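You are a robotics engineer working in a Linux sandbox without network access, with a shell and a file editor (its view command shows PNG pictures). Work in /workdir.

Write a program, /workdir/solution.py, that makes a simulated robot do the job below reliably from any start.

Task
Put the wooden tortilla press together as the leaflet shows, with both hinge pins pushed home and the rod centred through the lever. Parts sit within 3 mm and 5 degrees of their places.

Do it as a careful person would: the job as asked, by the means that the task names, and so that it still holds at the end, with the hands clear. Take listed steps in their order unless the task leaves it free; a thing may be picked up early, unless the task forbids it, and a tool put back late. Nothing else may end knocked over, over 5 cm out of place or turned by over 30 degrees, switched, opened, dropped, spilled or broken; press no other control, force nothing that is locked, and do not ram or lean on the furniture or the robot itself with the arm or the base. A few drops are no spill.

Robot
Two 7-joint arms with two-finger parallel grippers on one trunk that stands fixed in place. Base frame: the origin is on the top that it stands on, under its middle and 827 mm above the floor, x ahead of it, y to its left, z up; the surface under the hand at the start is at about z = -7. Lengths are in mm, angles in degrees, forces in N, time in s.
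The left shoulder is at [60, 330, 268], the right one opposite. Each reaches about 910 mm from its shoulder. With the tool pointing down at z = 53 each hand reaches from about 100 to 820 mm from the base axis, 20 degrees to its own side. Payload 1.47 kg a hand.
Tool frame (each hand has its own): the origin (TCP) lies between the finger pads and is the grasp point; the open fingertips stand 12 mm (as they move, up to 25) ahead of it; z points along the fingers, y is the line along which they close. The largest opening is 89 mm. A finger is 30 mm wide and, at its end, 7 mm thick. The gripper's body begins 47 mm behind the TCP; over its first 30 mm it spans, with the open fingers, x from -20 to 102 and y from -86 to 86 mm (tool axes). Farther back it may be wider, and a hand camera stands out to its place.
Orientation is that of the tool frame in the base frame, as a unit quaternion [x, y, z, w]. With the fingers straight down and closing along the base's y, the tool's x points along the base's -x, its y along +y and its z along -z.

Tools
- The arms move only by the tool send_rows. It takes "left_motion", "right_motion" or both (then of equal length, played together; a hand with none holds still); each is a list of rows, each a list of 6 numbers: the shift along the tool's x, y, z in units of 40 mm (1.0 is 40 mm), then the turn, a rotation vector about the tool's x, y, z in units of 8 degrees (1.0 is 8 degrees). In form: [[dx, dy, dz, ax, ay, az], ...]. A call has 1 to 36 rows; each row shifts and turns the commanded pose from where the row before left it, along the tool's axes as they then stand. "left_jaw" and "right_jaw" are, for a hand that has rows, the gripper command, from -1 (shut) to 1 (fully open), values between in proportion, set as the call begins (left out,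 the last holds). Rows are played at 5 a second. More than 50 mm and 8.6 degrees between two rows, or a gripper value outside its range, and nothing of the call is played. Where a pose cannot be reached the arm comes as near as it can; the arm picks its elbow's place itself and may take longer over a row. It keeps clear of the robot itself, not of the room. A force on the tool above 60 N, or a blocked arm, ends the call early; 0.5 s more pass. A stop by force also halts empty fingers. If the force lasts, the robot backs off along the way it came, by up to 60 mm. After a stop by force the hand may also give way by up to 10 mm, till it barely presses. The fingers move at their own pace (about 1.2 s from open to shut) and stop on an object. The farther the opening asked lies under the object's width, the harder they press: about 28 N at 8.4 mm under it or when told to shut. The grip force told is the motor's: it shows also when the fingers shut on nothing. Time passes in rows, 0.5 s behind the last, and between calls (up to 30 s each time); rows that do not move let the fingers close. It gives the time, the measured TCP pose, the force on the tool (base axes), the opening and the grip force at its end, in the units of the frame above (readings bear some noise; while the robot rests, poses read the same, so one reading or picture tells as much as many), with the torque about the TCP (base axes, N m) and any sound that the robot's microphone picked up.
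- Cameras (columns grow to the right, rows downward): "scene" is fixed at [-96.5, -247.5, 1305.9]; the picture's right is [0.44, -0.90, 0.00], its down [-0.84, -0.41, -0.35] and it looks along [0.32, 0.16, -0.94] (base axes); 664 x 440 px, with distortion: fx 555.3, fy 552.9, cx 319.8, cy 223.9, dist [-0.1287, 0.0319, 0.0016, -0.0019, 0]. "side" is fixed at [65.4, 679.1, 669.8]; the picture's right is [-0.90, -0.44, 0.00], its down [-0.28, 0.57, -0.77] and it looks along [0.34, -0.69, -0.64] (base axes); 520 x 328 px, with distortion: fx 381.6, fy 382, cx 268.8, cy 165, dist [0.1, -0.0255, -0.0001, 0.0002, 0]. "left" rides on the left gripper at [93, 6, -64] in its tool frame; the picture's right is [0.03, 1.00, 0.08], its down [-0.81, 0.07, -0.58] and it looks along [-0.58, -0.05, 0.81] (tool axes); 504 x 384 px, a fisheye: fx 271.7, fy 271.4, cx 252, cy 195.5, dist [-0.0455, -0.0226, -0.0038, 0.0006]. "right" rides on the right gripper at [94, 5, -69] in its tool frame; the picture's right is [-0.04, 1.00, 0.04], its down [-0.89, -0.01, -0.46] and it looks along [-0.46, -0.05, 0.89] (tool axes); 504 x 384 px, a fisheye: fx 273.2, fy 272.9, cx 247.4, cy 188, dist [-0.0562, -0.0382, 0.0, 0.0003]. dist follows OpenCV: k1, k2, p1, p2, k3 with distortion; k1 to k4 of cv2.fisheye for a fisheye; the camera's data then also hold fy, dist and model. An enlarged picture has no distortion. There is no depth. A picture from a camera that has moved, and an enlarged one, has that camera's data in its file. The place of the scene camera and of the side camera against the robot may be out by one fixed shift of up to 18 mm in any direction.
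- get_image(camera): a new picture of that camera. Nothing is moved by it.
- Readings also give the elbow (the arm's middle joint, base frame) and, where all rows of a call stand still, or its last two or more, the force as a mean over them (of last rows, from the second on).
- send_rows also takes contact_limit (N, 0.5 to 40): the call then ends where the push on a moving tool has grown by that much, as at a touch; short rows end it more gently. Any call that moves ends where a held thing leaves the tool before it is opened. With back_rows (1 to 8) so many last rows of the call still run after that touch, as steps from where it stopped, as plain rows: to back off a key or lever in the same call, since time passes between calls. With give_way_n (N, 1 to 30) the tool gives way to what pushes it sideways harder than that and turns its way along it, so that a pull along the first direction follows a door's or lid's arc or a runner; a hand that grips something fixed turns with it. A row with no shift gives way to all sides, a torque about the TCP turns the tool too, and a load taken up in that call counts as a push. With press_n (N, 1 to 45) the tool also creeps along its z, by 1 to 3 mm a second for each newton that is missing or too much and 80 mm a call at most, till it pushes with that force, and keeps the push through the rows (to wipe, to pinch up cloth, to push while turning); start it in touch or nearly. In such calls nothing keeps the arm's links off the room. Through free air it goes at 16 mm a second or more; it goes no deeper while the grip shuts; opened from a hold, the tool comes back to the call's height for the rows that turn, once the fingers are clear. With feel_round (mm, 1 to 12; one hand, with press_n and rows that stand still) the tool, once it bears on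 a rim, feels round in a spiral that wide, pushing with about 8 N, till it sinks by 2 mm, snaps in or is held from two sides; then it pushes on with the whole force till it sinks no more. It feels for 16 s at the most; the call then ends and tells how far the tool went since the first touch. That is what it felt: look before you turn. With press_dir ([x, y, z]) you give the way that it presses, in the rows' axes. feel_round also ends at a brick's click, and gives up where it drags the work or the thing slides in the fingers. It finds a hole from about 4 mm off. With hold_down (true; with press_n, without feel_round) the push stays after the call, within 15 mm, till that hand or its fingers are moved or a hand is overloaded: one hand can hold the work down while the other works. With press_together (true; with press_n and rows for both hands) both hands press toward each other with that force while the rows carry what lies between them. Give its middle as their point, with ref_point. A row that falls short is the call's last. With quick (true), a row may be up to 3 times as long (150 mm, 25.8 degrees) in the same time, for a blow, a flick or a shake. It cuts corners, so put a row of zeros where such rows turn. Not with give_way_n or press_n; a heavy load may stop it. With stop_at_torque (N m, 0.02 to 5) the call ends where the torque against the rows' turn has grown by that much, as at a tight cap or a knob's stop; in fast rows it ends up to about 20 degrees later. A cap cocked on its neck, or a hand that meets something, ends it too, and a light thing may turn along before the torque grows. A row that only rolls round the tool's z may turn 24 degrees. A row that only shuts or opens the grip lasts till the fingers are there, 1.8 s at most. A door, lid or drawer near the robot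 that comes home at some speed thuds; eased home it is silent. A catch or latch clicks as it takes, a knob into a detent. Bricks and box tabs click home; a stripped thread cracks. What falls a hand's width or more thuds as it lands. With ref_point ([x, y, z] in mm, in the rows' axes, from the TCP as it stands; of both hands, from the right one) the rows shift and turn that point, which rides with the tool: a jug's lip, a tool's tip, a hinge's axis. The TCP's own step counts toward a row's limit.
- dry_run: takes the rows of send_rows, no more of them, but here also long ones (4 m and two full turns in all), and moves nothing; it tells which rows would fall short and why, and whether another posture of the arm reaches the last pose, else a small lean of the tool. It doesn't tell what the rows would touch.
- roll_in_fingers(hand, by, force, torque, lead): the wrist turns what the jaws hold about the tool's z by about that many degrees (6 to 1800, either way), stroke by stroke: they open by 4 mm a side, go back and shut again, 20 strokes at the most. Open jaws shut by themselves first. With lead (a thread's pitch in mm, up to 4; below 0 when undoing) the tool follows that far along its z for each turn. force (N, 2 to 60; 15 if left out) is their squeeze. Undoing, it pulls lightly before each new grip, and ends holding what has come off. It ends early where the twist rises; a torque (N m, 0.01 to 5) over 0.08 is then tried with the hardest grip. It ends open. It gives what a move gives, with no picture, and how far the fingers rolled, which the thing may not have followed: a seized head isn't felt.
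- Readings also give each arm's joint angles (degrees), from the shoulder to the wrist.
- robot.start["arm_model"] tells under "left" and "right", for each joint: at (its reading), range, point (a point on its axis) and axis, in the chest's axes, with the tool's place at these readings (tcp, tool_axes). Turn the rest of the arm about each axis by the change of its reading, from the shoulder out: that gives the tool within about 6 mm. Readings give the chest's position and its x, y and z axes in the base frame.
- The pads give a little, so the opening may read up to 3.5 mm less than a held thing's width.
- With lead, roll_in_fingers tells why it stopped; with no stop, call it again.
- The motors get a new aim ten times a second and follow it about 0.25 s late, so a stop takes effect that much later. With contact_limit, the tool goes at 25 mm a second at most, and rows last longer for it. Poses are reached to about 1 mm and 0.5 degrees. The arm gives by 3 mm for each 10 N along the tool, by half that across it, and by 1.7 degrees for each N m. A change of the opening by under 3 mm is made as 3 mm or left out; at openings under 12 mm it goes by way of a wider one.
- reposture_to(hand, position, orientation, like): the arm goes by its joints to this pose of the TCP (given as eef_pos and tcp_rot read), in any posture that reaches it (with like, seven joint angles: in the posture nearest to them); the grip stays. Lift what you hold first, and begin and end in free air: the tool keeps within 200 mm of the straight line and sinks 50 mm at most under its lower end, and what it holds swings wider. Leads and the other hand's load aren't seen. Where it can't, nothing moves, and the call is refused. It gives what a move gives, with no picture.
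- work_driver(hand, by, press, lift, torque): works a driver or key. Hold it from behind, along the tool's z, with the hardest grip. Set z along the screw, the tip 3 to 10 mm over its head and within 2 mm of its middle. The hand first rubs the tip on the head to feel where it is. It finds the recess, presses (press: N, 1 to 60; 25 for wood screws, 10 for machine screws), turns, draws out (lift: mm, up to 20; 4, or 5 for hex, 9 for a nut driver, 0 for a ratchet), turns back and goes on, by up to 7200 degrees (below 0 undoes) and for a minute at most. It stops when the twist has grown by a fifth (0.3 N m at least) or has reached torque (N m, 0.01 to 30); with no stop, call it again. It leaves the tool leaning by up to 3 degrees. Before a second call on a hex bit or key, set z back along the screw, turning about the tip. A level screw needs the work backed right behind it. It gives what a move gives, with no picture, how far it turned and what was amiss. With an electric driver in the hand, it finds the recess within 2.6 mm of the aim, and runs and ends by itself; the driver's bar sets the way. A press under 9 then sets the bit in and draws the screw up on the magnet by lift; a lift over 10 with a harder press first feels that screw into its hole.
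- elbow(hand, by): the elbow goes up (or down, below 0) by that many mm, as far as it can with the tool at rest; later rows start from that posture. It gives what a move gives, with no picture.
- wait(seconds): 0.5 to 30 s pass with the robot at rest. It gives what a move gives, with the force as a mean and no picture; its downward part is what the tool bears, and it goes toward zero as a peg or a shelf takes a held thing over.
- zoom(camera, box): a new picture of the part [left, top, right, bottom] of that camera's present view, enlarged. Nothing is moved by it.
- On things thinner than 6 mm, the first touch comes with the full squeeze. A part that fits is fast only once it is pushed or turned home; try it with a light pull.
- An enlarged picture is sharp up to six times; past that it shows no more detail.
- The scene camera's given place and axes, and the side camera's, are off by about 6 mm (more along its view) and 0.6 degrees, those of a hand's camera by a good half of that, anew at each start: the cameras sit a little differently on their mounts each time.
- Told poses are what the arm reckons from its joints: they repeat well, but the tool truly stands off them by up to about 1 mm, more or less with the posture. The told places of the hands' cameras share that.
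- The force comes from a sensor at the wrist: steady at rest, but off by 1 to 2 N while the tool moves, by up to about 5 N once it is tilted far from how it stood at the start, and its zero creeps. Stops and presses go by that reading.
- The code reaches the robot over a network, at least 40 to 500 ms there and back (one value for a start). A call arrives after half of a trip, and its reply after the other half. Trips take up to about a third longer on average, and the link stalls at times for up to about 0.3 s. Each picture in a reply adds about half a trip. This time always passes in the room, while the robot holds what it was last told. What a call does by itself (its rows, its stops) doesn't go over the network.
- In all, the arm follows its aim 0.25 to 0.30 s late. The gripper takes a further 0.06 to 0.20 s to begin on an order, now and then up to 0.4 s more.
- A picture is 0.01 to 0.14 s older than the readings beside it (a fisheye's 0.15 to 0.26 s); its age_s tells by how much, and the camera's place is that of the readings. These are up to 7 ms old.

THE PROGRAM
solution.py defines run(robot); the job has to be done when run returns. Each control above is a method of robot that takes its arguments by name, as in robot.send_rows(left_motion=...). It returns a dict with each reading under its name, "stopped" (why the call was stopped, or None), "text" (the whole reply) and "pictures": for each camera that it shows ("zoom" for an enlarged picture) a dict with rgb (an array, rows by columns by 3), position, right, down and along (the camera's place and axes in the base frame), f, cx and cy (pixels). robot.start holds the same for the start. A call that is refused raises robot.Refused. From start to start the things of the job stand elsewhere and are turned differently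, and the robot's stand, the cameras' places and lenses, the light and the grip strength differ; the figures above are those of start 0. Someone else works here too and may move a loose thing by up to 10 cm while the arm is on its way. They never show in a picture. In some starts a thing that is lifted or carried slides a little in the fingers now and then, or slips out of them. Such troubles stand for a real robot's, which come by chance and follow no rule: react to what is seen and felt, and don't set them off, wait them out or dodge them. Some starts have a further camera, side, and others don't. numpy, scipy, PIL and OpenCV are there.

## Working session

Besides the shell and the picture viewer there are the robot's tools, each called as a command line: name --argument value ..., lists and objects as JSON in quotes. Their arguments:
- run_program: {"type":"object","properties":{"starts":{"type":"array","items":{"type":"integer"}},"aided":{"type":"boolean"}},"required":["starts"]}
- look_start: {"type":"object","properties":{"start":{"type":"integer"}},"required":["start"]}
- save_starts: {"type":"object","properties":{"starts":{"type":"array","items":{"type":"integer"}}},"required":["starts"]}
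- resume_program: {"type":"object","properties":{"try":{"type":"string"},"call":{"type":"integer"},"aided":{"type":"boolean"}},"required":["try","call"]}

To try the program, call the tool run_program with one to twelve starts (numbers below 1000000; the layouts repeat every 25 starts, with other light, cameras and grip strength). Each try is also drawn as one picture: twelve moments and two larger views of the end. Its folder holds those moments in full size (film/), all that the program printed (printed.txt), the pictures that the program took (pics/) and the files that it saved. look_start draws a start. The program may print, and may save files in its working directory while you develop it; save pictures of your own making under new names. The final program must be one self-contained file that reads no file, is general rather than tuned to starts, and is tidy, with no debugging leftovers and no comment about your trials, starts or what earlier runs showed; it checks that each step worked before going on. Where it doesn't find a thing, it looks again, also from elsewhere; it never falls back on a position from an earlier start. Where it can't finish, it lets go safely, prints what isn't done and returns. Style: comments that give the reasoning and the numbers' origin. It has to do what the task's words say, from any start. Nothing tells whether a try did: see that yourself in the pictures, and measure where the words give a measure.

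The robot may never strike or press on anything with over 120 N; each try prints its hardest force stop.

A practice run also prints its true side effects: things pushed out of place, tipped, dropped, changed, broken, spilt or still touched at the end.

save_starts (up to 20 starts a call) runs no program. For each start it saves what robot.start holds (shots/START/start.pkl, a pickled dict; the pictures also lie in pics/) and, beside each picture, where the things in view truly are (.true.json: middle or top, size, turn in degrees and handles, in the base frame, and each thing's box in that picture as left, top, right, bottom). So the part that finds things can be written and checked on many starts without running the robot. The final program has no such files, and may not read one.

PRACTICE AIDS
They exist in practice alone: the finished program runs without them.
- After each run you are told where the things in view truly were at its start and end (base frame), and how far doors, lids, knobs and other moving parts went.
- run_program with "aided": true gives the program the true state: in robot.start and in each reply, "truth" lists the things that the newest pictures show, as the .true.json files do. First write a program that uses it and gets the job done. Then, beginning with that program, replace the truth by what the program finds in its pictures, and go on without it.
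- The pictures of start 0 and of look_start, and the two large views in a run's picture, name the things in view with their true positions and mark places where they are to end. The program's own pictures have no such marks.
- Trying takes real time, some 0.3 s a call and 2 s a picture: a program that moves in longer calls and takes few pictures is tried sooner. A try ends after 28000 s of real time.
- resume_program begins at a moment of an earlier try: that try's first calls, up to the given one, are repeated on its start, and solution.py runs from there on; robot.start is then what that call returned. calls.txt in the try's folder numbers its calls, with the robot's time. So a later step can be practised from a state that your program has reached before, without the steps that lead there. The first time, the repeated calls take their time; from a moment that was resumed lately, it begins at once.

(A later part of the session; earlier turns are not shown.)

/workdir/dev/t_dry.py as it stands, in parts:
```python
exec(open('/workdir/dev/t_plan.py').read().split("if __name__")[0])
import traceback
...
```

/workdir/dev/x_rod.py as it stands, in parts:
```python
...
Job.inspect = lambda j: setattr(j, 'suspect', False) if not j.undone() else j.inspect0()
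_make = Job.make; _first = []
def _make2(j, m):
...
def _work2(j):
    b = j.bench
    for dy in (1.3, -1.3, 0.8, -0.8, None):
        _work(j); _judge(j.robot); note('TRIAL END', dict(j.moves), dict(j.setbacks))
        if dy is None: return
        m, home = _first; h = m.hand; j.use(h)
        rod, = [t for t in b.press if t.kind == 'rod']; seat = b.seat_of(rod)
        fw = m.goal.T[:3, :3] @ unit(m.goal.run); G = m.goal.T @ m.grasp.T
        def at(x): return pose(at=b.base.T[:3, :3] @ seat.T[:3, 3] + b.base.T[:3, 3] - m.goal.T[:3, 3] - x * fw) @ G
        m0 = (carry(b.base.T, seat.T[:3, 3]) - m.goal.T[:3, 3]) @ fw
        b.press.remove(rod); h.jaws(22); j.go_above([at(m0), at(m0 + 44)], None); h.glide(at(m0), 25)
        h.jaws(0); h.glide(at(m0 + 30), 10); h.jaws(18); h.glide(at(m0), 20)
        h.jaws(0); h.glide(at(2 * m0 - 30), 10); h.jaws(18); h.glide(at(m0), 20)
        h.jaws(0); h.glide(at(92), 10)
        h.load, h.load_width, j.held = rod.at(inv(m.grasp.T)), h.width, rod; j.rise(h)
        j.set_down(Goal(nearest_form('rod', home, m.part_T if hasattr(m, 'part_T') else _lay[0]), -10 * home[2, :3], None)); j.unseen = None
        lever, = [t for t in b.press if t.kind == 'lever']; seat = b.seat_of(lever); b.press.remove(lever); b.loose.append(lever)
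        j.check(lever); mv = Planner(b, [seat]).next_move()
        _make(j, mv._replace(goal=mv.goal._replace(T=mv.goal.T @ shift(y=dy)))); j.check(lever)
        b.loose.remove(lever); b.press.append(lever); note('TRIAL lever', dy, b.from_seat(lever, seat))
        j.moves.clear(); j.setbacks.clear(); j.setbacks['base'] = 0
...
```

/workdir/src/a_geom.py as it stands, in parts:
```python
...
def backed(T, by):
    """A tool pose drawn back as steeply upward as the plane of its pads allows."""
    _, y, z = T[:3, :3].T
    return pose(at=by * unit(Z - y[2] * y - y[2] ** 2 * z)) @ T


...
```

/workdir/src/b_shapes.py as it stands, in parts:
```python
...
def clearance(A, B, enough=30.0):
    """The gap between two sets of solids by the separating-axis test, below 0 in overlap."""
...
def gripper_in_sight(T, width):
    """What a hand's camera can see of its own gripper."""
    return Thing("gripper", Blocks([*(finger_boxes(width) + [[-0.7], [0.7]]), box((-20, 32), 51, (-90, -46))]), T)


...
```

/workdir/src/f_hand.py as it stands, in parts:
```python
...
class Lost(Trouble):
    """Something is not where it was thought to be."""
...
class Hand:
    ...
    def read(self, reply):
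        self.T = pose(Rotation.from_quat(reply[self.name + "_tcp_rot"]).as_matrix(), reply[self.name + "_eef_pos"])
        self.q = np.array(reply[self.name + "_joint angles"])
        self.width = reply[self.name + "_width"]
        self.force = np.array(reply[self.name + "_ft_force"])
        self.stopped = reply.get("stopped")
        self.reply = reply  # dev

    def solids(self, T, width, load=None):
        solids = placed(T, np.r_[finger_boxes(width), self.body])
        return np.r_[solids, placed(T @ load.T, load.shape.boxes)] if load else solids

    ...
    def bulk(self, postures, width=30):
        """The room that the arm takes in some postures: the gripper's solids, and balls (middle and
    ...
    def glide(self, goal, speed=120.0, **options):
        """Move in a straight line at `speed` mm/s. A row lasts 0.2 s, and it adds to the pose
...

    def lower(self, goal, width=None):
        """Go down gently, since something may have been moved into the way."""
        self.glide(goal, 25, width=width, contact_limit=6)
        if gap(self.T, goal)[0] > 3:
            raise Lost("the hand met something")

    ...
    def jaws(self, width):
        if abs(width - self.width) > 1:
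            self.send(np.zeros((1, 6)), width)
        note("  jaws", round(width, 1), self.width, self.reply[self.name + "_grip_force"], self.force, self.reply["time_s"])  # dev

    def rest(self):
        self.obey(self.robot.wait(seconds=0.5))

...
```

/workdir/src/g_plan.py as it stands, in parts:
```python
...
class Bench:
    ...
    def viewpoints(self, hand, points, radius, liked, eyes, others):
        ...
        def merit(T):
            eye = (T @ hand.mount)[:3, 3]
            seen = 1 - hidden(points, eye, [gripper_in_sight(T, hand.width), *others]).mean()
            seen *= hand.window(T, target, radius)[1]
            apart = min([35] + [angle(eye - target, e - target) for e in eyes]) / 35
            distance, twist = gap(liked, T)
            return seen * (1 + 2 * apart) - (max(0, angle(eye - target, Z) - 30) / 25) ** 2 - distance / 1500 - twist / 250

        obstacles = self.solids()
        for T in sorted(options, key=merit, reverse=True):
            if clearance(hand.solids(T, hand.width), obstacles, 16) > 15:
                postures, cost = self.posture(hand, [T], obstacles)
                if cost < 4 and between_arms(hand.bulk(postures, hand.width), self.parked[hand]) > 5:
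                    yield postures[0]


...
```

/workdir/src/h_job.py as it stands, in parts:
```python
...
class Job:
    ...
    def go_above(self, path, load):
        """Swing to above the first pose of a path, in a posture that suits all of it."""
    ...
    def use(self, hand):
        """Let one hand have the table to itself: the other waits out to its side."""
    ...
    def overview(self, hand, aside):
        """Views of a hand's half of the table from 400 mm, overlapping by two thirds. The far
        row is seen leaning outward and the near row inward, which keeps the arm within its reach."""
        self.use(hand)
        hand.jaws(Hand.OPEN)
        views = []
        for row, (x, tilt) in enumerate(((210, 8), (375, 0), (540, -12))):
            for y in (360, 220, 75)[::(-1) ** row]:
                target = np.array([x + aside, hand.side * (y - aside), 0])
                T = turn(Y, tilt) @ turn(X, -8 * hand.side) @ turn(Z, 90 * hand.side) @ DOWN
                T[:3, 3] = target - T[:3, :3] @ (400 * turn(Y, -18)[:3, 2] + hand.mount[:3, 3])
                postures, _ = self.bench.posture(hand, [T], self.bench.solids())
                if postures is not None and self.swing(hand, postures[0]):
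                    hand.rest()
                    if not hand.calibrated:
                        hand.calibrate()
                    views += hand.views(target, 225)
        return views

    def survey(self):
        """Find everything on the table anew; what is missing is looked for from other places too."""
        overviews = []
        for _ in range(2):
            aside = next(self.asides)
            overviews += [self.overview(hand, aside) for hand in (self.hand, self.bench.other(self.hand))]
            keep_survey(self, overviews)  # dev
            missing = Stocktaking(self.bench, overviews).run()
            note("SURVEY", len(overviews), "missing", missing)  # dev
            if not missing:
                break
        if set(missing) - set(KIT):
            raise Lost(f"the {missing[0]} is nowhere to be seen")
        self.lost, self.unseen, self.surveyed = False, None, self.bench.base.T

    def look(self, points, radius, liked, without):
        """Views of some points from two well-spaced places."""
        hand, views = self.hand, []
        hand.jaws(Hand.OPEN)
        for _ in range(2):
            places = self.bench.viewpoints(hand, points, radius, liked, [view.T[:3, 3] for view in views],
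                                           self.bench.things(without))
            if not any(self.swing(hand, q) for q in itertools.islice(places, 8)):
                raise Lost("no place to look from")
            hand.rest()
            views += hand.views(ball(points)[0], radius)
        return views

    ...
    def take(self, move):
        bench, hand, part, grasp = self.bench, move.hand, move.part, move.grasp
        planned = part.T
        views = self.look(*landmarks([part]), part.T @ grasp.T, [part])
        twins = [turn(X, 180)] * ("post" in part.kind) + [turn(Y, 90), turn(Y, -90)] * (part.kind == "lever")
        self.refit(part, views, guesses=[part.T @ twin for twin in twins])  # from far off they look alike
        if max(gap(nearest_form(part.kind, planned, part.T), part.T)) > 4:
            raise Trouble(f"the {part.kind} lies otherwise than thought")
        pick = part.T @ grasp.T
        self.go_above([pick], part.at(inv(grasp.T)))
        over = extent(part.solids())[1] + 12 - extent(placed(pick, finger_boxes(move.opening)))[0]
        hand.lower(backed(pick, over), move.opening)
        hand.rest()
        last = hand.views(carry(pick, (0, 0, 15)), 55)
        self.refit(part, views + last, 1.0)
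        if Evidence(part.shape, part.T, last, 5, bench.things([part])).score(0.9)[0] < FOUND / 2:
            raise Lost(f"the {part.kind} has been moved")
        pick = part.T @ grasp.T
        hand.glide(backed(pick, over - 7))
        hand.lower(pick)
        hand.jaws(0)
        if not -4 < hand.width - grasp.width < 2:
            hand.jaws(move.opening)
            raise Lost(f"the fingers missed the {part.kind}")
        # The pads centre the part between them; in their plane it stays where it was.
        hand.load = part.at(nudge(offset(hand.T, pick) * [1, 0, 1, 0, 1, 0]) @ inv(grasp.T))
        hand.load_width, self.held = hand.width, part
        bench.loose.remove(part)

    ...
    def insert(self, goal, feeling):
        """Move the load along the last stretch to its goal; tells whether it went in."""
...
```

```bash
cd /workdir && cat > /tmp/e.py <<'EOF'
import sys;sys.path.insert(0,'/workdir');from sub import *
sub('src/h_job.py',('''        self.use(hand)
        hand.jaws(Hand.OPEN)
        views = []''','''        self.use(hand)
        views = []'''),
('''                    hand.rest()
                    if not hand.calibrated:''','''                    hand.jaws(Hand.OPEN)
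                    hand.rest()
                    if not hand.calibrated:'''),
('''        hand.jaws(Hand.OPEN)
        for _ in range(2):''','''        for _ in range(2):'''),
('''                raise Lost("no place to look from")
''','''                raise Lost("no place to look from")
            hand.jaws(Hand.OPEN)
'''),
('''        self.go_above([pick], part.at(inv(grasp.T)))''','''        hand.jaws(move.opening)
        self.go_above([pick], part.at(inv(grasp.T)))'''),
('hand.lower(backed(pick, over), move.opening)','hand.lower(backed(pick, over))'))
sub('src/f_hand.py',('def lower(self, goal, width=None):','def lower(self, goal):'),('self.glide(goal, 25, width=width, contact_limit=6)','self.glide(goal, 25, contact_limit=6)'))
sub('src/g_plan.py',('[gripper_in_sight(T, hand.width), *others]','[gripper_in_sight(T, Hand.OPEN), *others]'),
('clearance(hand.solids(T, hand.width), obstacles, 16)','clearance(hand.solids(T, Hand.OPEN), obstacles, 16)'),
('hand.bulk(postures, hand.width), self.parked[hand]) > 5','hand.bulk(postures, Hand.OPEN), self.parked[hand]) > 5'))
s=open('dev/x_rod.py').read()
s=s[s.index('_make = Job.make'):].replace('(1.3, -1.3, 0.8, -0.8, None)','(1.2, -1.2, None)')
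open('dev/x_rod2.py','w').write('\n'+s)
EOF
python /tmp/e.py && python dev/t_dry.py 11 3 && python build.py x_rod2 && rm -rf /tmp/src_033 && cp -r src /tmp/src_033; df -h /workdir | tail -1; du -sh runs
```

```text
start 11
   undone {} 110s routes 118 3s max 0.2s legs [ 0 94 13 11] shR1 shL2 plR3 piR3 piR1 piL13s piL4 piL1 taL1 taR3 leR2 roL6 roL0
start 3
   undone {} 40s routes 113 3s max 0.1s legs [ 0 83 20 10] shR1 shL3 plR3 piL3 piL1 piR6 piR1 taR2 taR6 leR1 roL6 roL1
2443 lines
/dev/vda        252G  7.7G   74G  10% /
6.1G	runs
```

run_program --starts '[50,51,52,53,54,55,56,57,58,84,60,61]' --aided true

```text
start 50: the program ran to its end; ended at 2149 s after 1210 calls; force stops 0; side effects: none; picture: runs/033_start50/film.png
truly, at the start (base frame, mm): press base middle [342.0, 4.0, 18.0], turned -93.0 degrees; short hinge post middle [293.0, -333.0, 27.0], turned -133.0 degrees; tall lever post middle [190.0, -150.0, 49.0], turned -149.0 degrees; hinge pin middle [373.0, 351.0, 10.0], turned -23.0 degrees; short hinge post middle [511.0, -56.0, 27.0], turned 40.0 degrees; tall lever post middle [433.0, -362.0, 49.0], turned 95.0 degrees; hinge pin middle [425.0, -227.0, 10.0], turned -131.0 degrees; pressing plate middle [290.0, 215.0, 26.0], turned 83.0 degrees; press lever middle [340.0, -137.0, 14.0], turned 88.0 degrees; lever rod middle [211.0, -267.0, 17.0], turned 87.0 degrees; tortilla press leaflet middle [689.0, -62.0, 126.0], turned -98.0 degrees; tortilla press board middle [352.0, 3.0, 6.0], turned -93.0 degrees
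truly, at the end (base frame, mm): press base middle [344.0, 4.0, 18.0], turned -93.0 degrees; short hinge post middle [450.0, -68.0, 39.0], turned 87.0 degrees; tall lever post middle [232.0, -13.0, 61.0], turned 88.0 degrees; hinge pin middle [456.0, 63.0, 46.0], turned 87.0 degrees; short hinge post middle [456.0, 66.0, 39.0], turned 87.0 degrees; tall lever post middle [234.0, 32.0, 61.0], turned -93.0 degrees; hinge pin middle [450.0, -66.0, 46.0], turned -93.0 degrees; pressing plate middle [364.0, 3.0, 56.0], turned -93.0 degrees; press lever middle [343.0, 5.0, 89.0], turned -93.0 degrees; lever rod middle [233.0, 10.0, 89.0], turned -93.0 degrees; tortilla press board middle [353.0, 3.0, 6.0], turned -93.0 degrees

start 51: the program ran to its end; ended at 2009 s after 1300 calls; force stops 0; side effects: none; picture: runs/033_start51/film.png
truly, at the start (base frame, mm): press base middle [293.0, 37.0, 19.0], turned -175.0 degrees; short hinge post middle [207.0, -147.0, 28.0], turned 9.0 degrees; tall lever post middle [351.0, -326.0, 49.0], turned 87.0 degrees; hinge pin middle [484.0, 278.0, 11.0], turned -29.0 degrees; short hinge post middle [505.0, -247.0, 28.0], turned -179.0 degrees; tall lever post middle [488.0, -338.0, 49.0], turned -70.0 degrees; hinge pin middle [290.0, -186.0, 11.0], turned -120.0 degrees; pressing plate middle [279.0, 311.0, 27.0], turned 73.0 degrees; press lever middle [352.0, -123.0, 15.0], turned 94.0 degrees; lever rod middle [232.0, -250.0, 18.0], turned -88.0 degrees; tortilla press leaflet middle [673.0, 122.0, 127.0], turned -91.0 degrees; tortilla press board middle [347.0, 29.0, 6.0], turned -88.0 degrees
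truly, at the end (base frame, mm): press base middle [291.0, 37.0, 19.0], turned -175.0 degrees; short hinge post middle [234.0, -76.0, 39.0], turned -175.0 degrees; tall lever post middle [261.0, 145.0, 61.0], turned -175.0 degrees; hinge pin middle [236.0, -76.0, 46.0], turned -175.0 degrees; short hinge post middle [366.0, -64.0, 39.0], turned -175.0 degrees; tall lever post middle [305.0, 148.0, 61.0], turned 5.0 degrees; hinge pin middle [363.0, -65.0, 46.0], turned 5.0 degrees; pressing plate middle [293.0, 18.0, 56.0], turned -175.0 degrees; press lever middle [291.0, 38.0, 89.0], turned -175.0 degrees; lever rod middle [440.0, 0.0, 8.0], turned -135.0 degrees; tortilla press board middle [347.0, 29.0, 6.0], turned -88.0 degrees; tortilla press leaflet middle [673.0, 122.0, 127.0], turned -91.0 degrees
Gave up: the rod is not where it was
Not done: rod centred through the lever

start 52: the program ran to its end; ended at 1729 s after 1147 calls; force stops 0; side effects: none; picture: runs/033_start52/film.png
truly, at the start (base frame, mm): press base middle [353.0, 132.0, 19.0], turned 99.0 degrees; short hinge post middle [426.0, -49.0, 27.0], turned -31.0 degrees; tall lever post middle [358.0, -342.0, 48.0], turned -56.0 degrees; hinge pin middle [469.0, 345.0, 8.0], turned -173.0 degrees; short hinge post middle [370.0, -224.0, 27.0], turned 92.0 degrees; tall lever post middle [444.0, -249.0, 48.0], turned -39.0 degrees; hinge pin middle [287.0, -334.0, 11.0], turned -129.0 degrees; pressing plate middle [302.0, 346.0, 26.0], turned -179.0 degrees; press lever middle [298.0, -88.0, 15.0], turned -39.0 degrees; lever rod middle [236.0, -250.0, 18.0], turned -84.0 degrees; tortilla press board middle [332.0, 26.0, 7.0], turned -84.0 degrees; tortilla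 press leaflet middle [649.0, 68.0, 128.0], turned -87.0 degrees
truly, at the end (base frame, mm): press base middle [353.0, 131.0, 19.0], turned 99.0 degrees; short hinge post middle [240.0, 178.0, 39.0], turned -82.0 degrees; tall lever post middle [455.0, 169.0, 60.0], turned -81.0 degrees; hinge pin middle [240.0, 175.0, 46.0], turned 97.0 degrees; short hinge post middle [261.0, 51.0, 39.0], turned 101.0 degrees; tall lever post middle [462.0, 126.0, 60.0], turned 99.0 degrees; hinge pin middle [260.0, 54.0, 45.0], turned -79.0 degrees; pressing plate middle [333.0, 129.0, 55.0], turned 99.0 degrees; press lever middle [356.0, 131.0, 87.0], turned 99.0 degrees; lever rod middle [459.0, 148.0, 86.0], turned -81.0 degrees; tortilla press board middle [332.0, 26.0, 7.0], turned -84.0 degrees; tortilla press leaflet middle [649.0, 68.0, 128.0], turned -87.0 degrees
truly, parts that move: mill setting screw turns from 0 (shut) to 180 (open) degrees: 42 at the start, 42 to 42 on the way, 42 at the end

start 53: the program ran to its end; ended at 1158 s after 713 calls; force stops 0; side effects: none; picture: runs/033_start53/film.png
truly, at the start (base frame, mm): press base middle [369.0, 65.0, 20.0], turned -82.0 degrees; short hinge post middle [289.0, -325.0, 28.0], turned -163.0 degrees; tall lever post middle [350.0, -277.0, 50.0], turned -170.0 degrees; hinge pin middle [434.0, 351.0, 12.0], turned -90.0 degrees; short hinge post middle [522.0, -304.0, 28.0], turned 20.0 degrees; tall lever post middle [588.0, -293.0, 5.0], turned -172.0 degrees; hinge pin middle [466.0, -229.0, 12.0], turned 138.0 degrees; pressing plate middle [235.0, 284.0, 27.0], turned 95.0 degrees; press lever middle [395.0, -95.0, 16.0], turned 105.0 degrees; lever rod middle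 [244.0, -250.0, 18.0], turned -84.0 degrees; tortilla press leaflet middle [691.0, -37.0, 128.0], turned -86.0 degrees; tortilla press board middle [341.0, 35.0, 7.0], turned -84.0 degrees
truly, at the end (base frame, mm): press base middle [369.0, 66.0, 20.0], turned -82.0 degrees; short hinge post middle [484.0, 15.0, 40.0], turned 97.0 degrees; tall lever post middle [258.0, 73.0, 62.0], turned -83.0 degrees; hinge pin middle [466.0, 144.0, 47.0], turned 98.0 degrees; short hinge post middle [466.0, 147.0, 40.0], turned 98.0 degrees; tall lever post middle [263.0, 29.0, 62.0], turned 98.0 degrees; hinge pin middle [484.0, 18.0, 47.0], turned -83.0 degrees; pressing plate middle [388.0, 69.0, 57.0], turned -82.0 degrees; press lever middle [367.0, 65.0, 90.0], turned -82.0 degrees; lever rod middle [246.0, -269.0, 17.0], turned -83.0 degrees; tortilla press board middle [341.0, 35.0, 7.0], turned -84.0 degrees
Gave up: a part slipped out of the fingers
Not done: rod centred through the lever

start 54: the simulator could not run this start; take another

start 55: the program ran to its end; ended at 1316 s after 892 calls; force stops 0; side effects: none; picture: runs/033_start55/film.png
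truly, at the start (base frame, mm): press base middle [372.0, 31.0, 20.0], turned -90.0 degrees; short hinge post middle [492.0, -347.0, 29.0], turned -146.0 degrees; tall lever post middle [525.0, -279.0, 51.0], turned 70.0 degrees; hinge pin middle [467.0, 364.0, 12.0], turned 177.0 degrees; short hinge post middle [231.0, -158.0, 29.0], turned -171.0 degrees; tall lever post middle [212.0, -300.0, 41.0], turned -162.0 degrees; hinge pin middle [371.0, -252.0, 12.0], turned 124.0 degrees; pressing plate middle [285.0, 282.0, 28.0], turned 8.0 degrees; press lever middle [405.0, -131.0, 16.0], turned 109.0 degrees; lever rod middle [257.0, -267.0, 19.0], turned -88.0 degrees; tortilla press board middle [375.0, 12.0, 8.0], turned -88.0 degrees; tortilla press leaflet middle [719.0, 67.0, 128.0], turned -81.0 degrees
truly, at the end (base frame, mm): press base middle [372.0, 31.0, 20.0], turned -90.0 degrees; short hinge post middle [479.0, 97.0, 41.0], turned -90.0 degrees; tall lever post middle [362.0, -100.0, 51.0], turned 90.0 degrees; hinge pin middle [467.0, 364.0, 12.0], turned 177.0 degrees; short hinge post middle [622.0, -46.0, 12.0], turned 19.0 degrees; tall lever post middle [212.0, -300.0, 41.0], turned -162.0 degrees; hinge pin middle [371.0, -252.0, 12.0], turned 124.0 degrees; pressing plate middle [285.0, 282.0, 28.0], turned 8.0 degrees; press lever middle [405.0, -131.0, 16.0], turned 109.0 degrees; lever rod middle [257.0, -267.0, 19.0], turned -88.0 degrees; tortilla press leaflet middle [719.0, 67.0, 128.0], turned -81.0 degrees; tortilla press board middle [375.0, 12.0, 8.0], turned -88.0 degrees
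Gave up: no hand can bring a short post to its place
Not done: short posts in the wide-set mortises; plate between the short posts; hinge pins pushed home; tall posts in the close-set mortises; lever between the tall posts; rod centred through the lever

start 56: the program ran to its end; ended at 2093 s after 1248 calls; force stops 0; side effects: none; picture: runs/033_start56/film.png
truly, at the start (base frame, mm): press base middle [346.0, -65.0, 14.0], turned -98.0 degrees; short hinge post middle [521.0, -417.0, 13.0], turned -138.0 degrees; tall lever post middle [193.0, -264.0, 33.0], turned 85.0 degrees; hinge pin middle [563.0, 271.0, 5.0], turned -158.0 degrees; short hinge post middle [522.0, -144.0, 22.0], turned -1.0 degrees; tall lever post middle [439.0, -267.0, 42.0], turned 80.0 degrees; hinge pin middle [416.0, -333.0, 6.0], turned 151.0 degrees; pressing plate middle [343.0, 210.0, 21.0], turned 12.0 degrees; press lever middle [379.0, -205.0, 10.0], turned 86.0 degrees; lever rod middle [241.0, -299.0, 12.0], turned 84.0 degrees; tortilla press board middle [386.0, -52.0, 2.0], turned -96.0 degrees; tortilla press leaflet middle [738.0, 3.0, 123.0], turned -106.0 degrees
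truly, at the end (base frame, mm): press base middle [347.0, -65.0, 14.0], turned -98.0 degrees; short hinge post middle [438.0, -142.0, 33.0], turned -98.0 degrees; tall lever post middle [241.0, -70.0, 53.0], turned 82.0 degrees; hinge pin middle [457.0, -20.0, 39.0], turned 82.0 degrees; short hinge post middle [457.0, -17.0, 33.0], turned -98.0 degrees; tall lever post middle [247.0, -29.0, 53.0], turned -98.0 degrees; hinge pin middle [439.0, -140.0, 40.0], turned -98.0 degrees; pressing plate middle [365.0, -67.0, 49.0], turned -98.0 degrees; press lever middle [347.0, -64.0, 80.0], turned -99.0 degrees; lever rod middle [245.0, -49.0, 80.0], turned -99.0 degrees; tortilla press board middle [386.0, -52.0, 2.0], turned -96.0 degrees

start 57: the program ran to its end; ended at 1479 s after 984 calls; force stops 0; side effects: none; picture: runs/033_start57/film.png
truly, at the start (base frame, mm): press base middle [335.0, -31.0, 19.0], turned -95.0 degrees; short hinge post middle [492.0, -119.0, 28.0], turned 0.0 degrees; tall lever post middle [495.0, -45.0, 49.0], turned -171.0 degrees; hinge pin middle [441.0, 95.0, 11.0], turned 117.0 degrees; short hinge post middle [493.0, -197.0, 28.0], turned 174.0 degrees; tall lever post middle [391.0, -359.0, 49.0], turned -103.0 degrees; hinge pin middle [250.0, -250.0, 11.0], turned 106.0 degrees; pressing plate middle [290.0, 158.0, 27.0], turned -99.0 degrees; press lever middle [342.0, -182.0, 15.0], turned 78.0 degrees; lever rod middle [195.0, -298.0, 18.0], turned -95.0 degrees; tortilla press board middle [345.0, -32.0, 6.0], turned -95.0 degrees; tortilla press leaflet middle [702.0, -103.0, 126.0], turned -106.0 degrees
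truly, at the end (base frame, mm): press base middle [336.0, -33.0, 19.0], turned -95.0 degrees; short hinge post middle [438.0, -110.0, 39.0], turned 85.0 degrees; tall lever post middle [227.0, -1.0, 61.0], turned 85.0 degrees; hinge pin middle [439.0, -107.0, 46.0], turned -95.0 degrees; short hinge post middle [451.0, 25.0, 39.0], turned -95.0 degrees; tall lever post middle [223.0, -46.0, 61.0], turned -94.0 degrees; hinge pin middle [451.0, 22.0, 46.0], turned 85.0 degrees; pressing plate middle [356.0, -34.0, 56.0], turned -95.0 degrees; press lever middle [334.0, -32.0, 90.0], turned -95.0 degrees; lever rod middle [225.0, -21.0, 89.0], turned -96.0 degrees; tortilla press board middle [345.0, -32.0, 6.0], turned -95.0 degrees

start 58: the program ran to its end; ended at 1797 s after 980 calls; force stops 0; side effects: none; picture: runs/033_start58/film.png
truly, at the start (base frame, mm): press base middle [398.0, 57.0, 23.0], turned 104.0 degrees; short hinge post middle [249.0, -346.0, 32.0], turned 78.0 degrees; tall lever post middle [571.0, -160.0, 9.0], turned -19.0 degrees; hinge pin middle [497.0, 226.0, 13.0], turned -151.0 degrees; short hinge post middle [406.0, -347.0, 32.0], turned -143.0 degrees; tall lever post middle [421.0, -233.0, 52.0], turned -132.0 degrees; hinge pin middle [462.0, -123.0, 16.0], turned -3.0 degrees; pressing plate middle [337.0, 249.0, 31.0], turned 87.0 degrees; press lever middle [290.0, -122.0, 19.0], turned 59.0 degrees; lever rod middle [254.0, -260.0, 22.0], turned 94.0 degrees; tortilla press board middle [357.0, 11.0, 11.0], turned -86.0 degrees; tortilla press leaflet middle [690.0, 66.0, 132.0], turned -82.0 degrees
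truly, at the end (base frame, mm): press base middle [398.0, 58.0, 23.0], turned 104.0 degrees; short hinge post middle [313.0, -30.0, 43.0], turned 104.0 degrees; tall lever post middle [506.0, 62.0, 64.0], turned -76.0 degrees; hinge pin middle [283.0, 93.0, 50.0], turned 104.0 degrees; short hinge post middle [283.0, 95.0, 43.0], turned -76.0 degrees; tall lever post middle [495.0, 104.0, 64.0], turned -75.0 degrees; hinge pin middle [312.0, -27.0, 50.0], turned -76.0 degrees; pressing plate middle [380.0, 53.0, 59.0], turned 104.0 degrees; press lever middle [399.0, 59.0, 91.0], turned 103.0 degrees; lever rod middle [501.0, 82.0, 90.0], turned 103.0 degrees; tortilla press leaflet middle [690.0, 66.0, 132.0], turned -82.0 degrees; tortilla press board middle [357.0, 11.0, 11.0], turned -86.0 degrees

start 84: the simulator could not run this start; take another

start 60: the program ran to its end; ended at 1576 s after 1030 calls; force stops 0; side effects: none; picture: runs/033_start60/film.png
truly, at the start (base frame, mm): press base middle [340.0, 3.0, 23.0], turned -96.0 degrees; short hinge post middle [353.0, -299.0, 32.0], turned 140.0 degrees; tall lever post middle [201.0, -200.0, 54.0], turned -137.0 degrees; hinge pin middle [461.0, 334.0, 15.0], turned -149.0 degrees; short hinge post middle [501.0, -380.0, 32.0], turned -112.0 degrees; tall lever post middle [435.0, -338.0, 54.0], turned -35.0 degrees; hinge pin middle [509.0, -153.0, 15.0], turned -93.0 degrees; pressing plate middle [301.0, 225.0, 31.0], turned -6.0 degrees; press lever middle [352.0, -149.0, 19.0], turned 90.0 degrees; lever rod middle [233.0, -299.0, 22.0], turned 92.0 degrees; tortilla press leaflet middle [713.0, 22.0, 131.0], turned -85.0 degrees; tortilla press board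 middle [349.0, -16.0, 11.0], turned -88.0 degrees
truly, at the end (base frame, mm): press base middle [341.0, 4.0, 23.0], turned -96.0 degrees; short hinge post middle [444.0, -74.0, 44.0], turned -95.0 degrees; tall lever post middle [228.0, -8.0, 66.0], turned 85.0 degrees; hinge pin middle [444.0, -71.0, 51.0], turned -96.0 degrees; short hinge post middle [456.0, 60.0, 44.0], turned 84.0 degrees; tall lever post middle [233.0, 37.0, 66.0], turned 85.0 degrees; hinge pin middle [455.0, 58.0, 51.0], turned 84.0 degrees; pressing plate middle [360.0, 2.0, 61.0], turned -95.0 degrees; press lever middle [340.0, 3.0, 95.0], turned -96.0 degrees; lever rod middle [231.0, 15.0, 94.0], turned -96.0 degrees; tortilla press board middle [349.0, -16.0, 11.0], turned -88.0 degrees

start 61: the program ran to its end; ended at 1417 s after 709 calls; force stops 0; side effects: none; picture: runs/033_start61/film.png
truly, at the start (base frame, mm): press base middle [331.0, 29.0, 13.0], turned -88.0 degrees; short hinge post middle [265.0, -251.0, 22.0], turned 47.0 degrees; tall lever post middle [416.0, -315.0, 42.0], turned -117.0 degrees; hinge pin middle [468.0, 175.0, 4.0], turned -136.0 degrees; short hinge post middle [505.0, -28.0, 12.0], turned 114.0 degrees; tall lever post middle [326.0, -262.0, 42.0], turned -127.0 degrees; hinge pin middle [177.0, -331.0, -3.0], turned 62.0 degrees; pressing plate middle [230.0, 263.0, 21.0], turned 11.0 degrees; press lever middle [355.0, -101.0, 10.0], turned 99.0 degrees; lever rod middle [230.0, -245.0, 12.0], turned -86.0 degrees; tortilla press board middle [329.0, 23.0, 2.0], turned -86.0 degrees; tortilla press leaflet middle [688.0, -17.0, 123.0], turned -74.0 degrees
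truly, at the end (base frame, mm): press base middle [332.0, 30.0, 13.0], turned -88.0 degrees; short hinge post middle [436.0, -29.0, 33.0], turned 92.0 degrees; tall lever post middle [227.0, 47.0, 53.0], turned 92.0 degrees; hinge pin middle [436.0, -27.0, 39.0], turned -87.0 degrees; short hinge post middle [431.0, 97.0, 33.0], turned -88.0 degrees; tall lever post middle [228.0, 4.0, 53.0], turned -88.0 degrees; hinge pin middle [431.0, 94.0, 39.0], turned 92.0 degrees; pressing plate middle [350.0, 30.0, 49.0], turned -88.0 degrees; press lever middle [330.0, 30.0, 80.0], turned -87.0 degrees; lever rod middle [229.0, -247.0, 12.0], turned -86.0 degrees; tortilla press board middle [329.0, 23.0, 2.0], turned -86.0 degrees; tortilla press leaflet middle [688.0, -17.0, 123.0], turned -74.0 degrees
Gave up: the lever lies otherwise than thought
Not done: lever between the tall posts; rod centred through the lever
```

```bash
cd /workdir && for d in runs/033_*; do [ -f $d/log.txt ] || continue; echo == $d; grep -E "TRIAL|TROUBLE|JUDGE|SURVEY ERR|SLIP" $d/log.txt | sed 's/  */ /g' | cut -c1-150; done
```

```text
== runs/033_start50
 430 SLIP at [309. 213.5 140.3]
 430 TROUBLE Lost('a part slipped out of the fingers')
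1371 SLIP at [ 437.5 -270.8 221.7]
1371 TROUBLE Lost('a part slipped out of the fingers')
2120 JUDGE DONE 9 short 1.0 tall 0.6 pin 0.9 short 0.7 tall 0.7 pin 0.8 plate 0.8 lever 0.9 rod 1.5
2120 TRIAL END {'short post': 2, 'plate': 2, 'pin': 4, 'tall post': 3, 'lever': 1, 'rod': 2} {'plate': 1, 'tall post': 1}
2214 TRIAL lever 1.2 [-0.64 1.16 0. 0. 0. 0.37]
2244 TROUBLE Trouble('the rod lies otherwise than thought')
2387 JUDGE DONE 9 short 1.0 tall 0.6 pin 0.7 short 0.5 tall 0.7 pin 1.0 plate 0.8 lever 1.3 rod 0.8
2387 TRIAL END {'rod': 3} {'base': 0, 'rod': 1}
2478 TRIAL lever -1.2 [-0.47 -0.37 0. 0. 0. 0.13]
2519 TROUBLE Lost('the fingers missed the rod')
2739 JUDGE DONE 9 short 0.6 tall 0.6 pin 0.7 short 0.5 tall 0.7 pin 1.0 plate 0.8 lever 1.3 rod 0.8
2739 TRIAL END {'rod': 3} {'base': 0, 'rod': 1}
2741 JUDGE DONE 9 short 0.6 tall 0.6 pin 0.7 short 0.5 tall 0.7 pin 1.0 plate 0.8 lever 1.3 rod 0.8
== runs/033_start51
 438 SLIP at [ 205.4 -147.8 178.4]
 438 TROUBLE Lost('a part slipped out of the fingers')
 840 TROUBLE NoWay('out of reach')
1656 SLIP at [ 410.8 -119.4 127.2]
1656 TROUBLE Lost('a part slipped out of the fingers')
1816 SURVEY ERR rod [438.3 0.81 18.31] 10.5 [[440.0, 0.0, 8.0]]
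1942 TROUBLE Trouble('the rod lies otherwise than thought')
1978 TROUBLE Trouble('the rod lies otherwise than thought')
2024 TROUBLE Trouble('the rod lies otherwise than thought')
2079 TROUBLE Lost('no hand can bring a rod to its place')
2202 SURVEY ERR rod [346.74 -40.19 95.53] 134.1 [[440.0, 0.0, 8.0]]
2236 TROUBLE Lost('the rod is not where it was')
2364 SURVEY ERR rod [430.27 -9.99 37.55] 32.7 [[440.0, 0.0, 8.0]]
2416 TROUBLE Lost('the rod is not where it was')
2503 SURVEY ERR rod [438.34 1.04 18.83] 11.0 [[440.0, 0.0, 8.0]]
2551 TROUBLE Trouble('the rod lies otherwise than thought')
2567 TROUBLE Trouble('the rod lies otherwise than thought')
2601 TROUBLE Lost('no hand can bring a rod to its place')
2690 SURVEY ERR rod [355.54 -42.81 73.01] 114.9 [[440.0, 0.0, 8.0]]
2739 TROUBLE Lost('the rod is not where it was')
2828 SURVEY ERR rod [448.45 8.93 38.57] 32.9 [[440.0, 0.0, 8.0]]
2858 TROUBLE Lost('the rod is not where it was')
2860 JUDGE DONE 9 short 0.8 tall 1.1 pin 1.1 short 1.5 tall 0.6 pin 1.0 plate 1.4 lever 1.0 rod 230.0
== runs/033_start52
 500 TROUBLE Lost('the short post has been moved')
 989 TROUBLE Trouble('the pin lies otherwise than thought')
1863 JUDGE DONE 9 short 0.7 tall 1.0 pin 0.5 short 1.2 tall 0.5 pin 1.1 plate 1.2 lever 1.0 rod 1.5
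1863 TRIAL END {'short post': 4, 'plate': 1, 'pin': 4, 'tall post': 2, 'lever': 2, 'rod': 4} {'short post': 1, 'pin': 1}
1963 TRIAL lever 1.2 [ 0.01 1.1 0. 0. 0. -0.2 ]
1998 TROUBLE Trouble('the rod lies otherwise than thought')
2128 JUDGE DONE 9 short 0.7 tall 0.7 pin 0.5 short 1.2 tall 1.0 pin 1.1 plate 1.2 lever 0.8 rod 1.8
2128 TRIAL END {'rod': 3} {'base': 0, 'rod': 1}
2219 TRIAL lever -1.2 [-0.56 -0.73 0. 0. 0. 0.01]
2242 TROUBLE Trouble('the rod lies otherwise than thought')
2369 JUDGE DONE 9 short 0.7 tall 0.6 pin 0.3 short 1.3 tall 0.9 pin 1.1 plate 1.2 lever 1.2 rod 1.9
2369 TRIAL END {'rod': 3} {'base': 0, 'rod': 1}
2370 JUDGE DONE 9 short 0.7 tall 0.6 pin 0.3 short 1.3 tall 0.9 pin 1.1 plate 1.2 lever 1.2 rod 1.9
== runs/033_start53
 841 TROUBLE Trouble('the plate has turned in the fingers')
1652 TROUBLE Trouble('the rod lies otherwise than thought')
1815 JUDGE DONE 9 short 1.4 tall 0.6 pin 1.5 short 0.9 tall 0.4 pin 1.2 plate 1.3 lever 0.5 rod 1.8
1815 TRIAL END {'short post': 2, 'plate': 2, 'pin': 3, 'tall post': 2, 'lever': 1, 'rod': 4} {'plate': 1, 'rod': 1}
1853 SLIP at [ 243.5 -261.1 49.3]
1856 JUDGE DONE 9 short 1.4 tall 0.6 pin 1.5 short 0.9 tall 0.7 pin 1.2 plate 1.3 lever 0.8 rod 328.4
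== runs/033_start54
1637 TROUBLE Lost('the fingers missed the rod')
1990 TROUBLE Lost('the fingers missed the rod')
2202 TROUBLE Lost('the fingers missed the rod')
2465 TROUBLE Lost('the fingers missed the rod')
2737 JUDGE DONE 9 short 0.5 tall 0.9 pin 1.4 short 0.3 tall 0.6 pin 0.6 plate 0.9 lever 1.9 rod 1.7
2737 TRIAL END {'short post': 2, 'plate': 1, 'pin': 4, 'tall post': 2, 'lever': 1, 'rod': 6} {'rod': 4}
2820 TRIAL lever 1.2 [0.09 1.92 0. 0. 0. 0.01]
2862 TROUBLE Lost('the fingers missed the rod')
== runs/033_start55
 314 SLIP at [478.1 -36.8 180.4]
 314 TROUBLE Lost('a part slipped out of the fingers')
 538 TROUBLE Lost('no hand can bring a short post to its place')
 727 TROUBLE Lost('no hand can bring a short post to its place')
 876 SURVEY ERR short post [613.58 -37.45 19.58] 14.2 [[479.0, 97.0, 41.0], [622.0, -46.0, 12.0]]
 923 TROUBLE Lost('the short post is not where it was')
1051 SURVEY ERR short post [ 495.16 -291.58 31.86] 277.1 [[479.0, 97.0, 41.0], [622.0, -46.0, 12.0]]
1138 TROUBLE Lost('the short post is not where it was')
1282 SURVEY ERR short post [542.35 8.79 29.57] 98.3 [[479.0, 97.0, 41.0], [622.0, -46.0, 12.0]]
1309 TROUBLE Lost('the short post is not where it was')
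1520 SURVEY ERR short post [198.73 -25.54 19.63] 306.6 [[479.0, 97.0, 41.0], [622.0, -46.0, 12.0]]
1601 TROUBLE Lost('the short post is not where it was')
1783 SURVEY ERR short post [ 138.4 -345.77 20.7 ] 559.0 [[479.0, 97.0, 41.0], [622.0, -46.0, 12.0]]
1788 TROUBLE Lost('no hand can bring a short post to its place')
2003 SURVEY ERR short post [539.41 64.11 30.2 ] 69.6 [[479.0, 97.0, 41.0], [622.0, -46.0, 12.0]]
2031 TROUBLE Lost('the short post is not where it was')
2173 SURVEY ERR short post [550.03 8.32 20.72] 90.6 [[479.0, 97.0, 41.0], [622.0, -46.0, 12.0]]
2211 TROUBLE Lost('the short post is not where it was')
2391 SURVEY ERR short post [ 497.05 -311.04 17.77] 293.1 [[479.0, 97.0, 41.0], [622.0, -46.0, 12.0]]
2392 TROUBLE Lost('no hand can bring a short post to its place')
2407 JUDGE DONE 9 short 1.7 tall 147.9 pin 272.2 short 144.7 tall 313.2 pin 248.3 plate 274.6 lever 181.8 rod 306.4
== runs/033_start56
 957 TROUBLE Trouble('the pin lies otherwise than thought')
1645 TROUBLE Lost('the fingers missed the rod')
2066 JUDGE DONE 9 short 1.7 tall 1.0 pin 1.4 short 1.0 tall 1.4 pin 1.3 plate 1.5 lever 1.5 rod 1.1
2066 TRIAL END {'short post': 2, 'plate': 1, 'pin': 4, 'tall post': 2, 'lever': 1, 'rod': 3} {'pin': 1, 'rod': 1}
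2161 TRIAL lever 1.2 [0.09 1.72 0. 0. 0. 0.16]
2205 TROUBLE Lost('the fingers missed the rod')
2568 JUDGE DONE 9 short 1.7 tall 1.0 pin 1.4 short 1.0 tall 1.0 pin 1.3 plate 1.5 lever 1.5 rod 1.1
2568 TRIAL END {'rod': 3} {'base': 0, 'rod': 1}
2653 TRIAL lever -1.2 [ 0.58 -0.28 0. 0. 0. 0.04]
2673 TROUBLE Trouble('the rod lies otherwise than thought')
2702 TROUBLE Lost('the fingers missed the rod')
3032 JUDGE DONE 9 short 1.5 tall 1.1 pin 1.6 short 1.3 tall 1.0 pin 0.9 plate 1.5 lever 2.2 rod 1.6
3032 TRIAL END {'rod': 4, 'lever': 1} {'base': 0, 'rod': 2}
3033 JUDGE DONE 9 short 1.5 tall 1.1 pin 1.6 short 1.3 tall 1.0 pin 0.9 plate 1.5 lever 2.2 rod 1.6
== runs/033_start57
1318 JUDGE DONE 9 short 1.3 tall 0.9 pin 1.1 short 1.3 tall 1.1 pin 1.8 plate 1.3 lever 2.2 rod 2.9
1318 TRIAL END {'short post': 2, 'plate': 1, 'pin': 3, 'tall post': 2, 'lever': 3, 'rod': 2} {}
1416 TRIAL lever 1.2 [-1.29 1.94 0. 0. 0. 0.35]
1568 JUDGE DONE 9 short 1.5 tall 0.8 pin 1.3 short 1.0 tall 1.1 pin 1.5 plate 1.3 lever 2.1 rod 2.1
1568 TRIAL END {'rod': 2} {'base': 0}
1694 TRIAL lever -1.2 [ 0.23 -0.52 0. 0. 0. 0.37]
1831 JUDGE DONE 9 short 1.4 tall 0.9 pin 1.2 short 1.2 tall 0.9 pin 1.6 plate 1.3 lever 0.9 rod 2.6
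1831 TRIAL END {'rod': 2} {'base': 0}
1832 JUDGE DONE 9 short 1.4 tall 0.9 pin 1.2 short 1.2 tall 0.9 pin 1.6 plate 1.3 lever 0.9 rod 2.6
== runs/033_start58
1453 JUDGE DONE 9 short 1.1 tall 1.0 pin 1.2 short 1.3 tall 1.0 pin 1.2 plate 1.1 lever 0.6 rod 1.2
1453 TRIAL END {'short post': 2, 'plate': 1, 'pin': 3, 'tall post': 3, 'lever': 1, 'rod': 2} {}
1571 TRIAL lever 1.2 [ 0.23 1.23 0. 0. 0. -0.02]
1611 TROUBLE Trouble('the rod lies otherwise than thought')
1826 JUDGE DONE 9 short 1.3 tall 0.9 pin 1.0 short 1.3 tall 1.1 pin 1.4 plate 1.2 lever 1.9 rod 1.0
1826 TRIAL END {'rod': 4} {'base': 0, 'rod': 1}
1936 TRIAL lever -1.2 [ 0.57 0.2 0. 0. 0. -0.27]
1976 TROUBLE Trouble('the rod lies otherwise than thought')
2121 JUDGE DONE 9 short 1.3 tall 0.9 pin 1.0 short 1.3 tall 0.6 pin 1.4 plate 1.2 lever 1.0 rod 1.6
2121 TRIAL END {'rod': 3} {'base': 0, 'rod': 1}
2123 JUDGE DONE 9 short 1.3 tall 0.9 pin 1.0 short 1.3 tall 0.6 pin 1.4 plate 1.2 lever 1.0 rod 1.6
== runs/033_start60
1211 TROUBLE Lost('the lever is not where it was')
1766 JUDGE DONE 9 short 0.4 tall 0.4 pin 0.8 short 0.9 tall 0.6 pin 1.5 plate 1.7 lever 1.1 rod 0.8
1766 TRIAL END {'short post': 2, 'plate': 1, 'pin': 3, 'tall post': 2, 'lever': 3, 'rod': 3} {'lever': 1}
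1861 TRIAL lever 1.2 [0.31 0.7 0. 0. 0. 0.15]
2024 JUDGE DONE 9 short 0.4 tall 0.4 pin 0.8 short 0.9 tall 0.6 pin 1.5 plate 1.7 lever 1.4 rod 1.0
2024 TRIAL END {'rod': 2} {'base': 0}
2104 TRIAL lever -1.2 [0.27 0.67 0. 0. 0. 0.46]
2228 JUDGE DONE 9 short 0.4 tall 0.4 pin 0.8 short 0.9 tall 0.6 pin 1.5 plate 1.7 lever 1.6 rod 1.0
2228 TRIAL END {'rod': 2} {'base': 0}
2229 JUDGE DONE 9 short 0.4 tall 0.4 pin 0.8 short 0.9 tall 0.6 pin 1.5 plate 1.7 lever 1.6 rod 1.0
== runs/033_start61
1906 JUDGE DONE 9 short 0.9 tall 0.6 pin 1.4 short 1.0 tall 0.3 pin 1.0 plate 1.7 lever 1.2 rod 1.7
1906 TRIAL END {'short post': 2, 'plate': 1, 'pin': 4, 'tall post': 2, 'lever': 1, 'rod': 2} {}
1991 JUDGE DONE 9 short 0.9 tall 0.6 pin 1.4 short 1.0 tall 1.5 pin 1.0 plate 1.7 lever 0.4 rod 281.3
```

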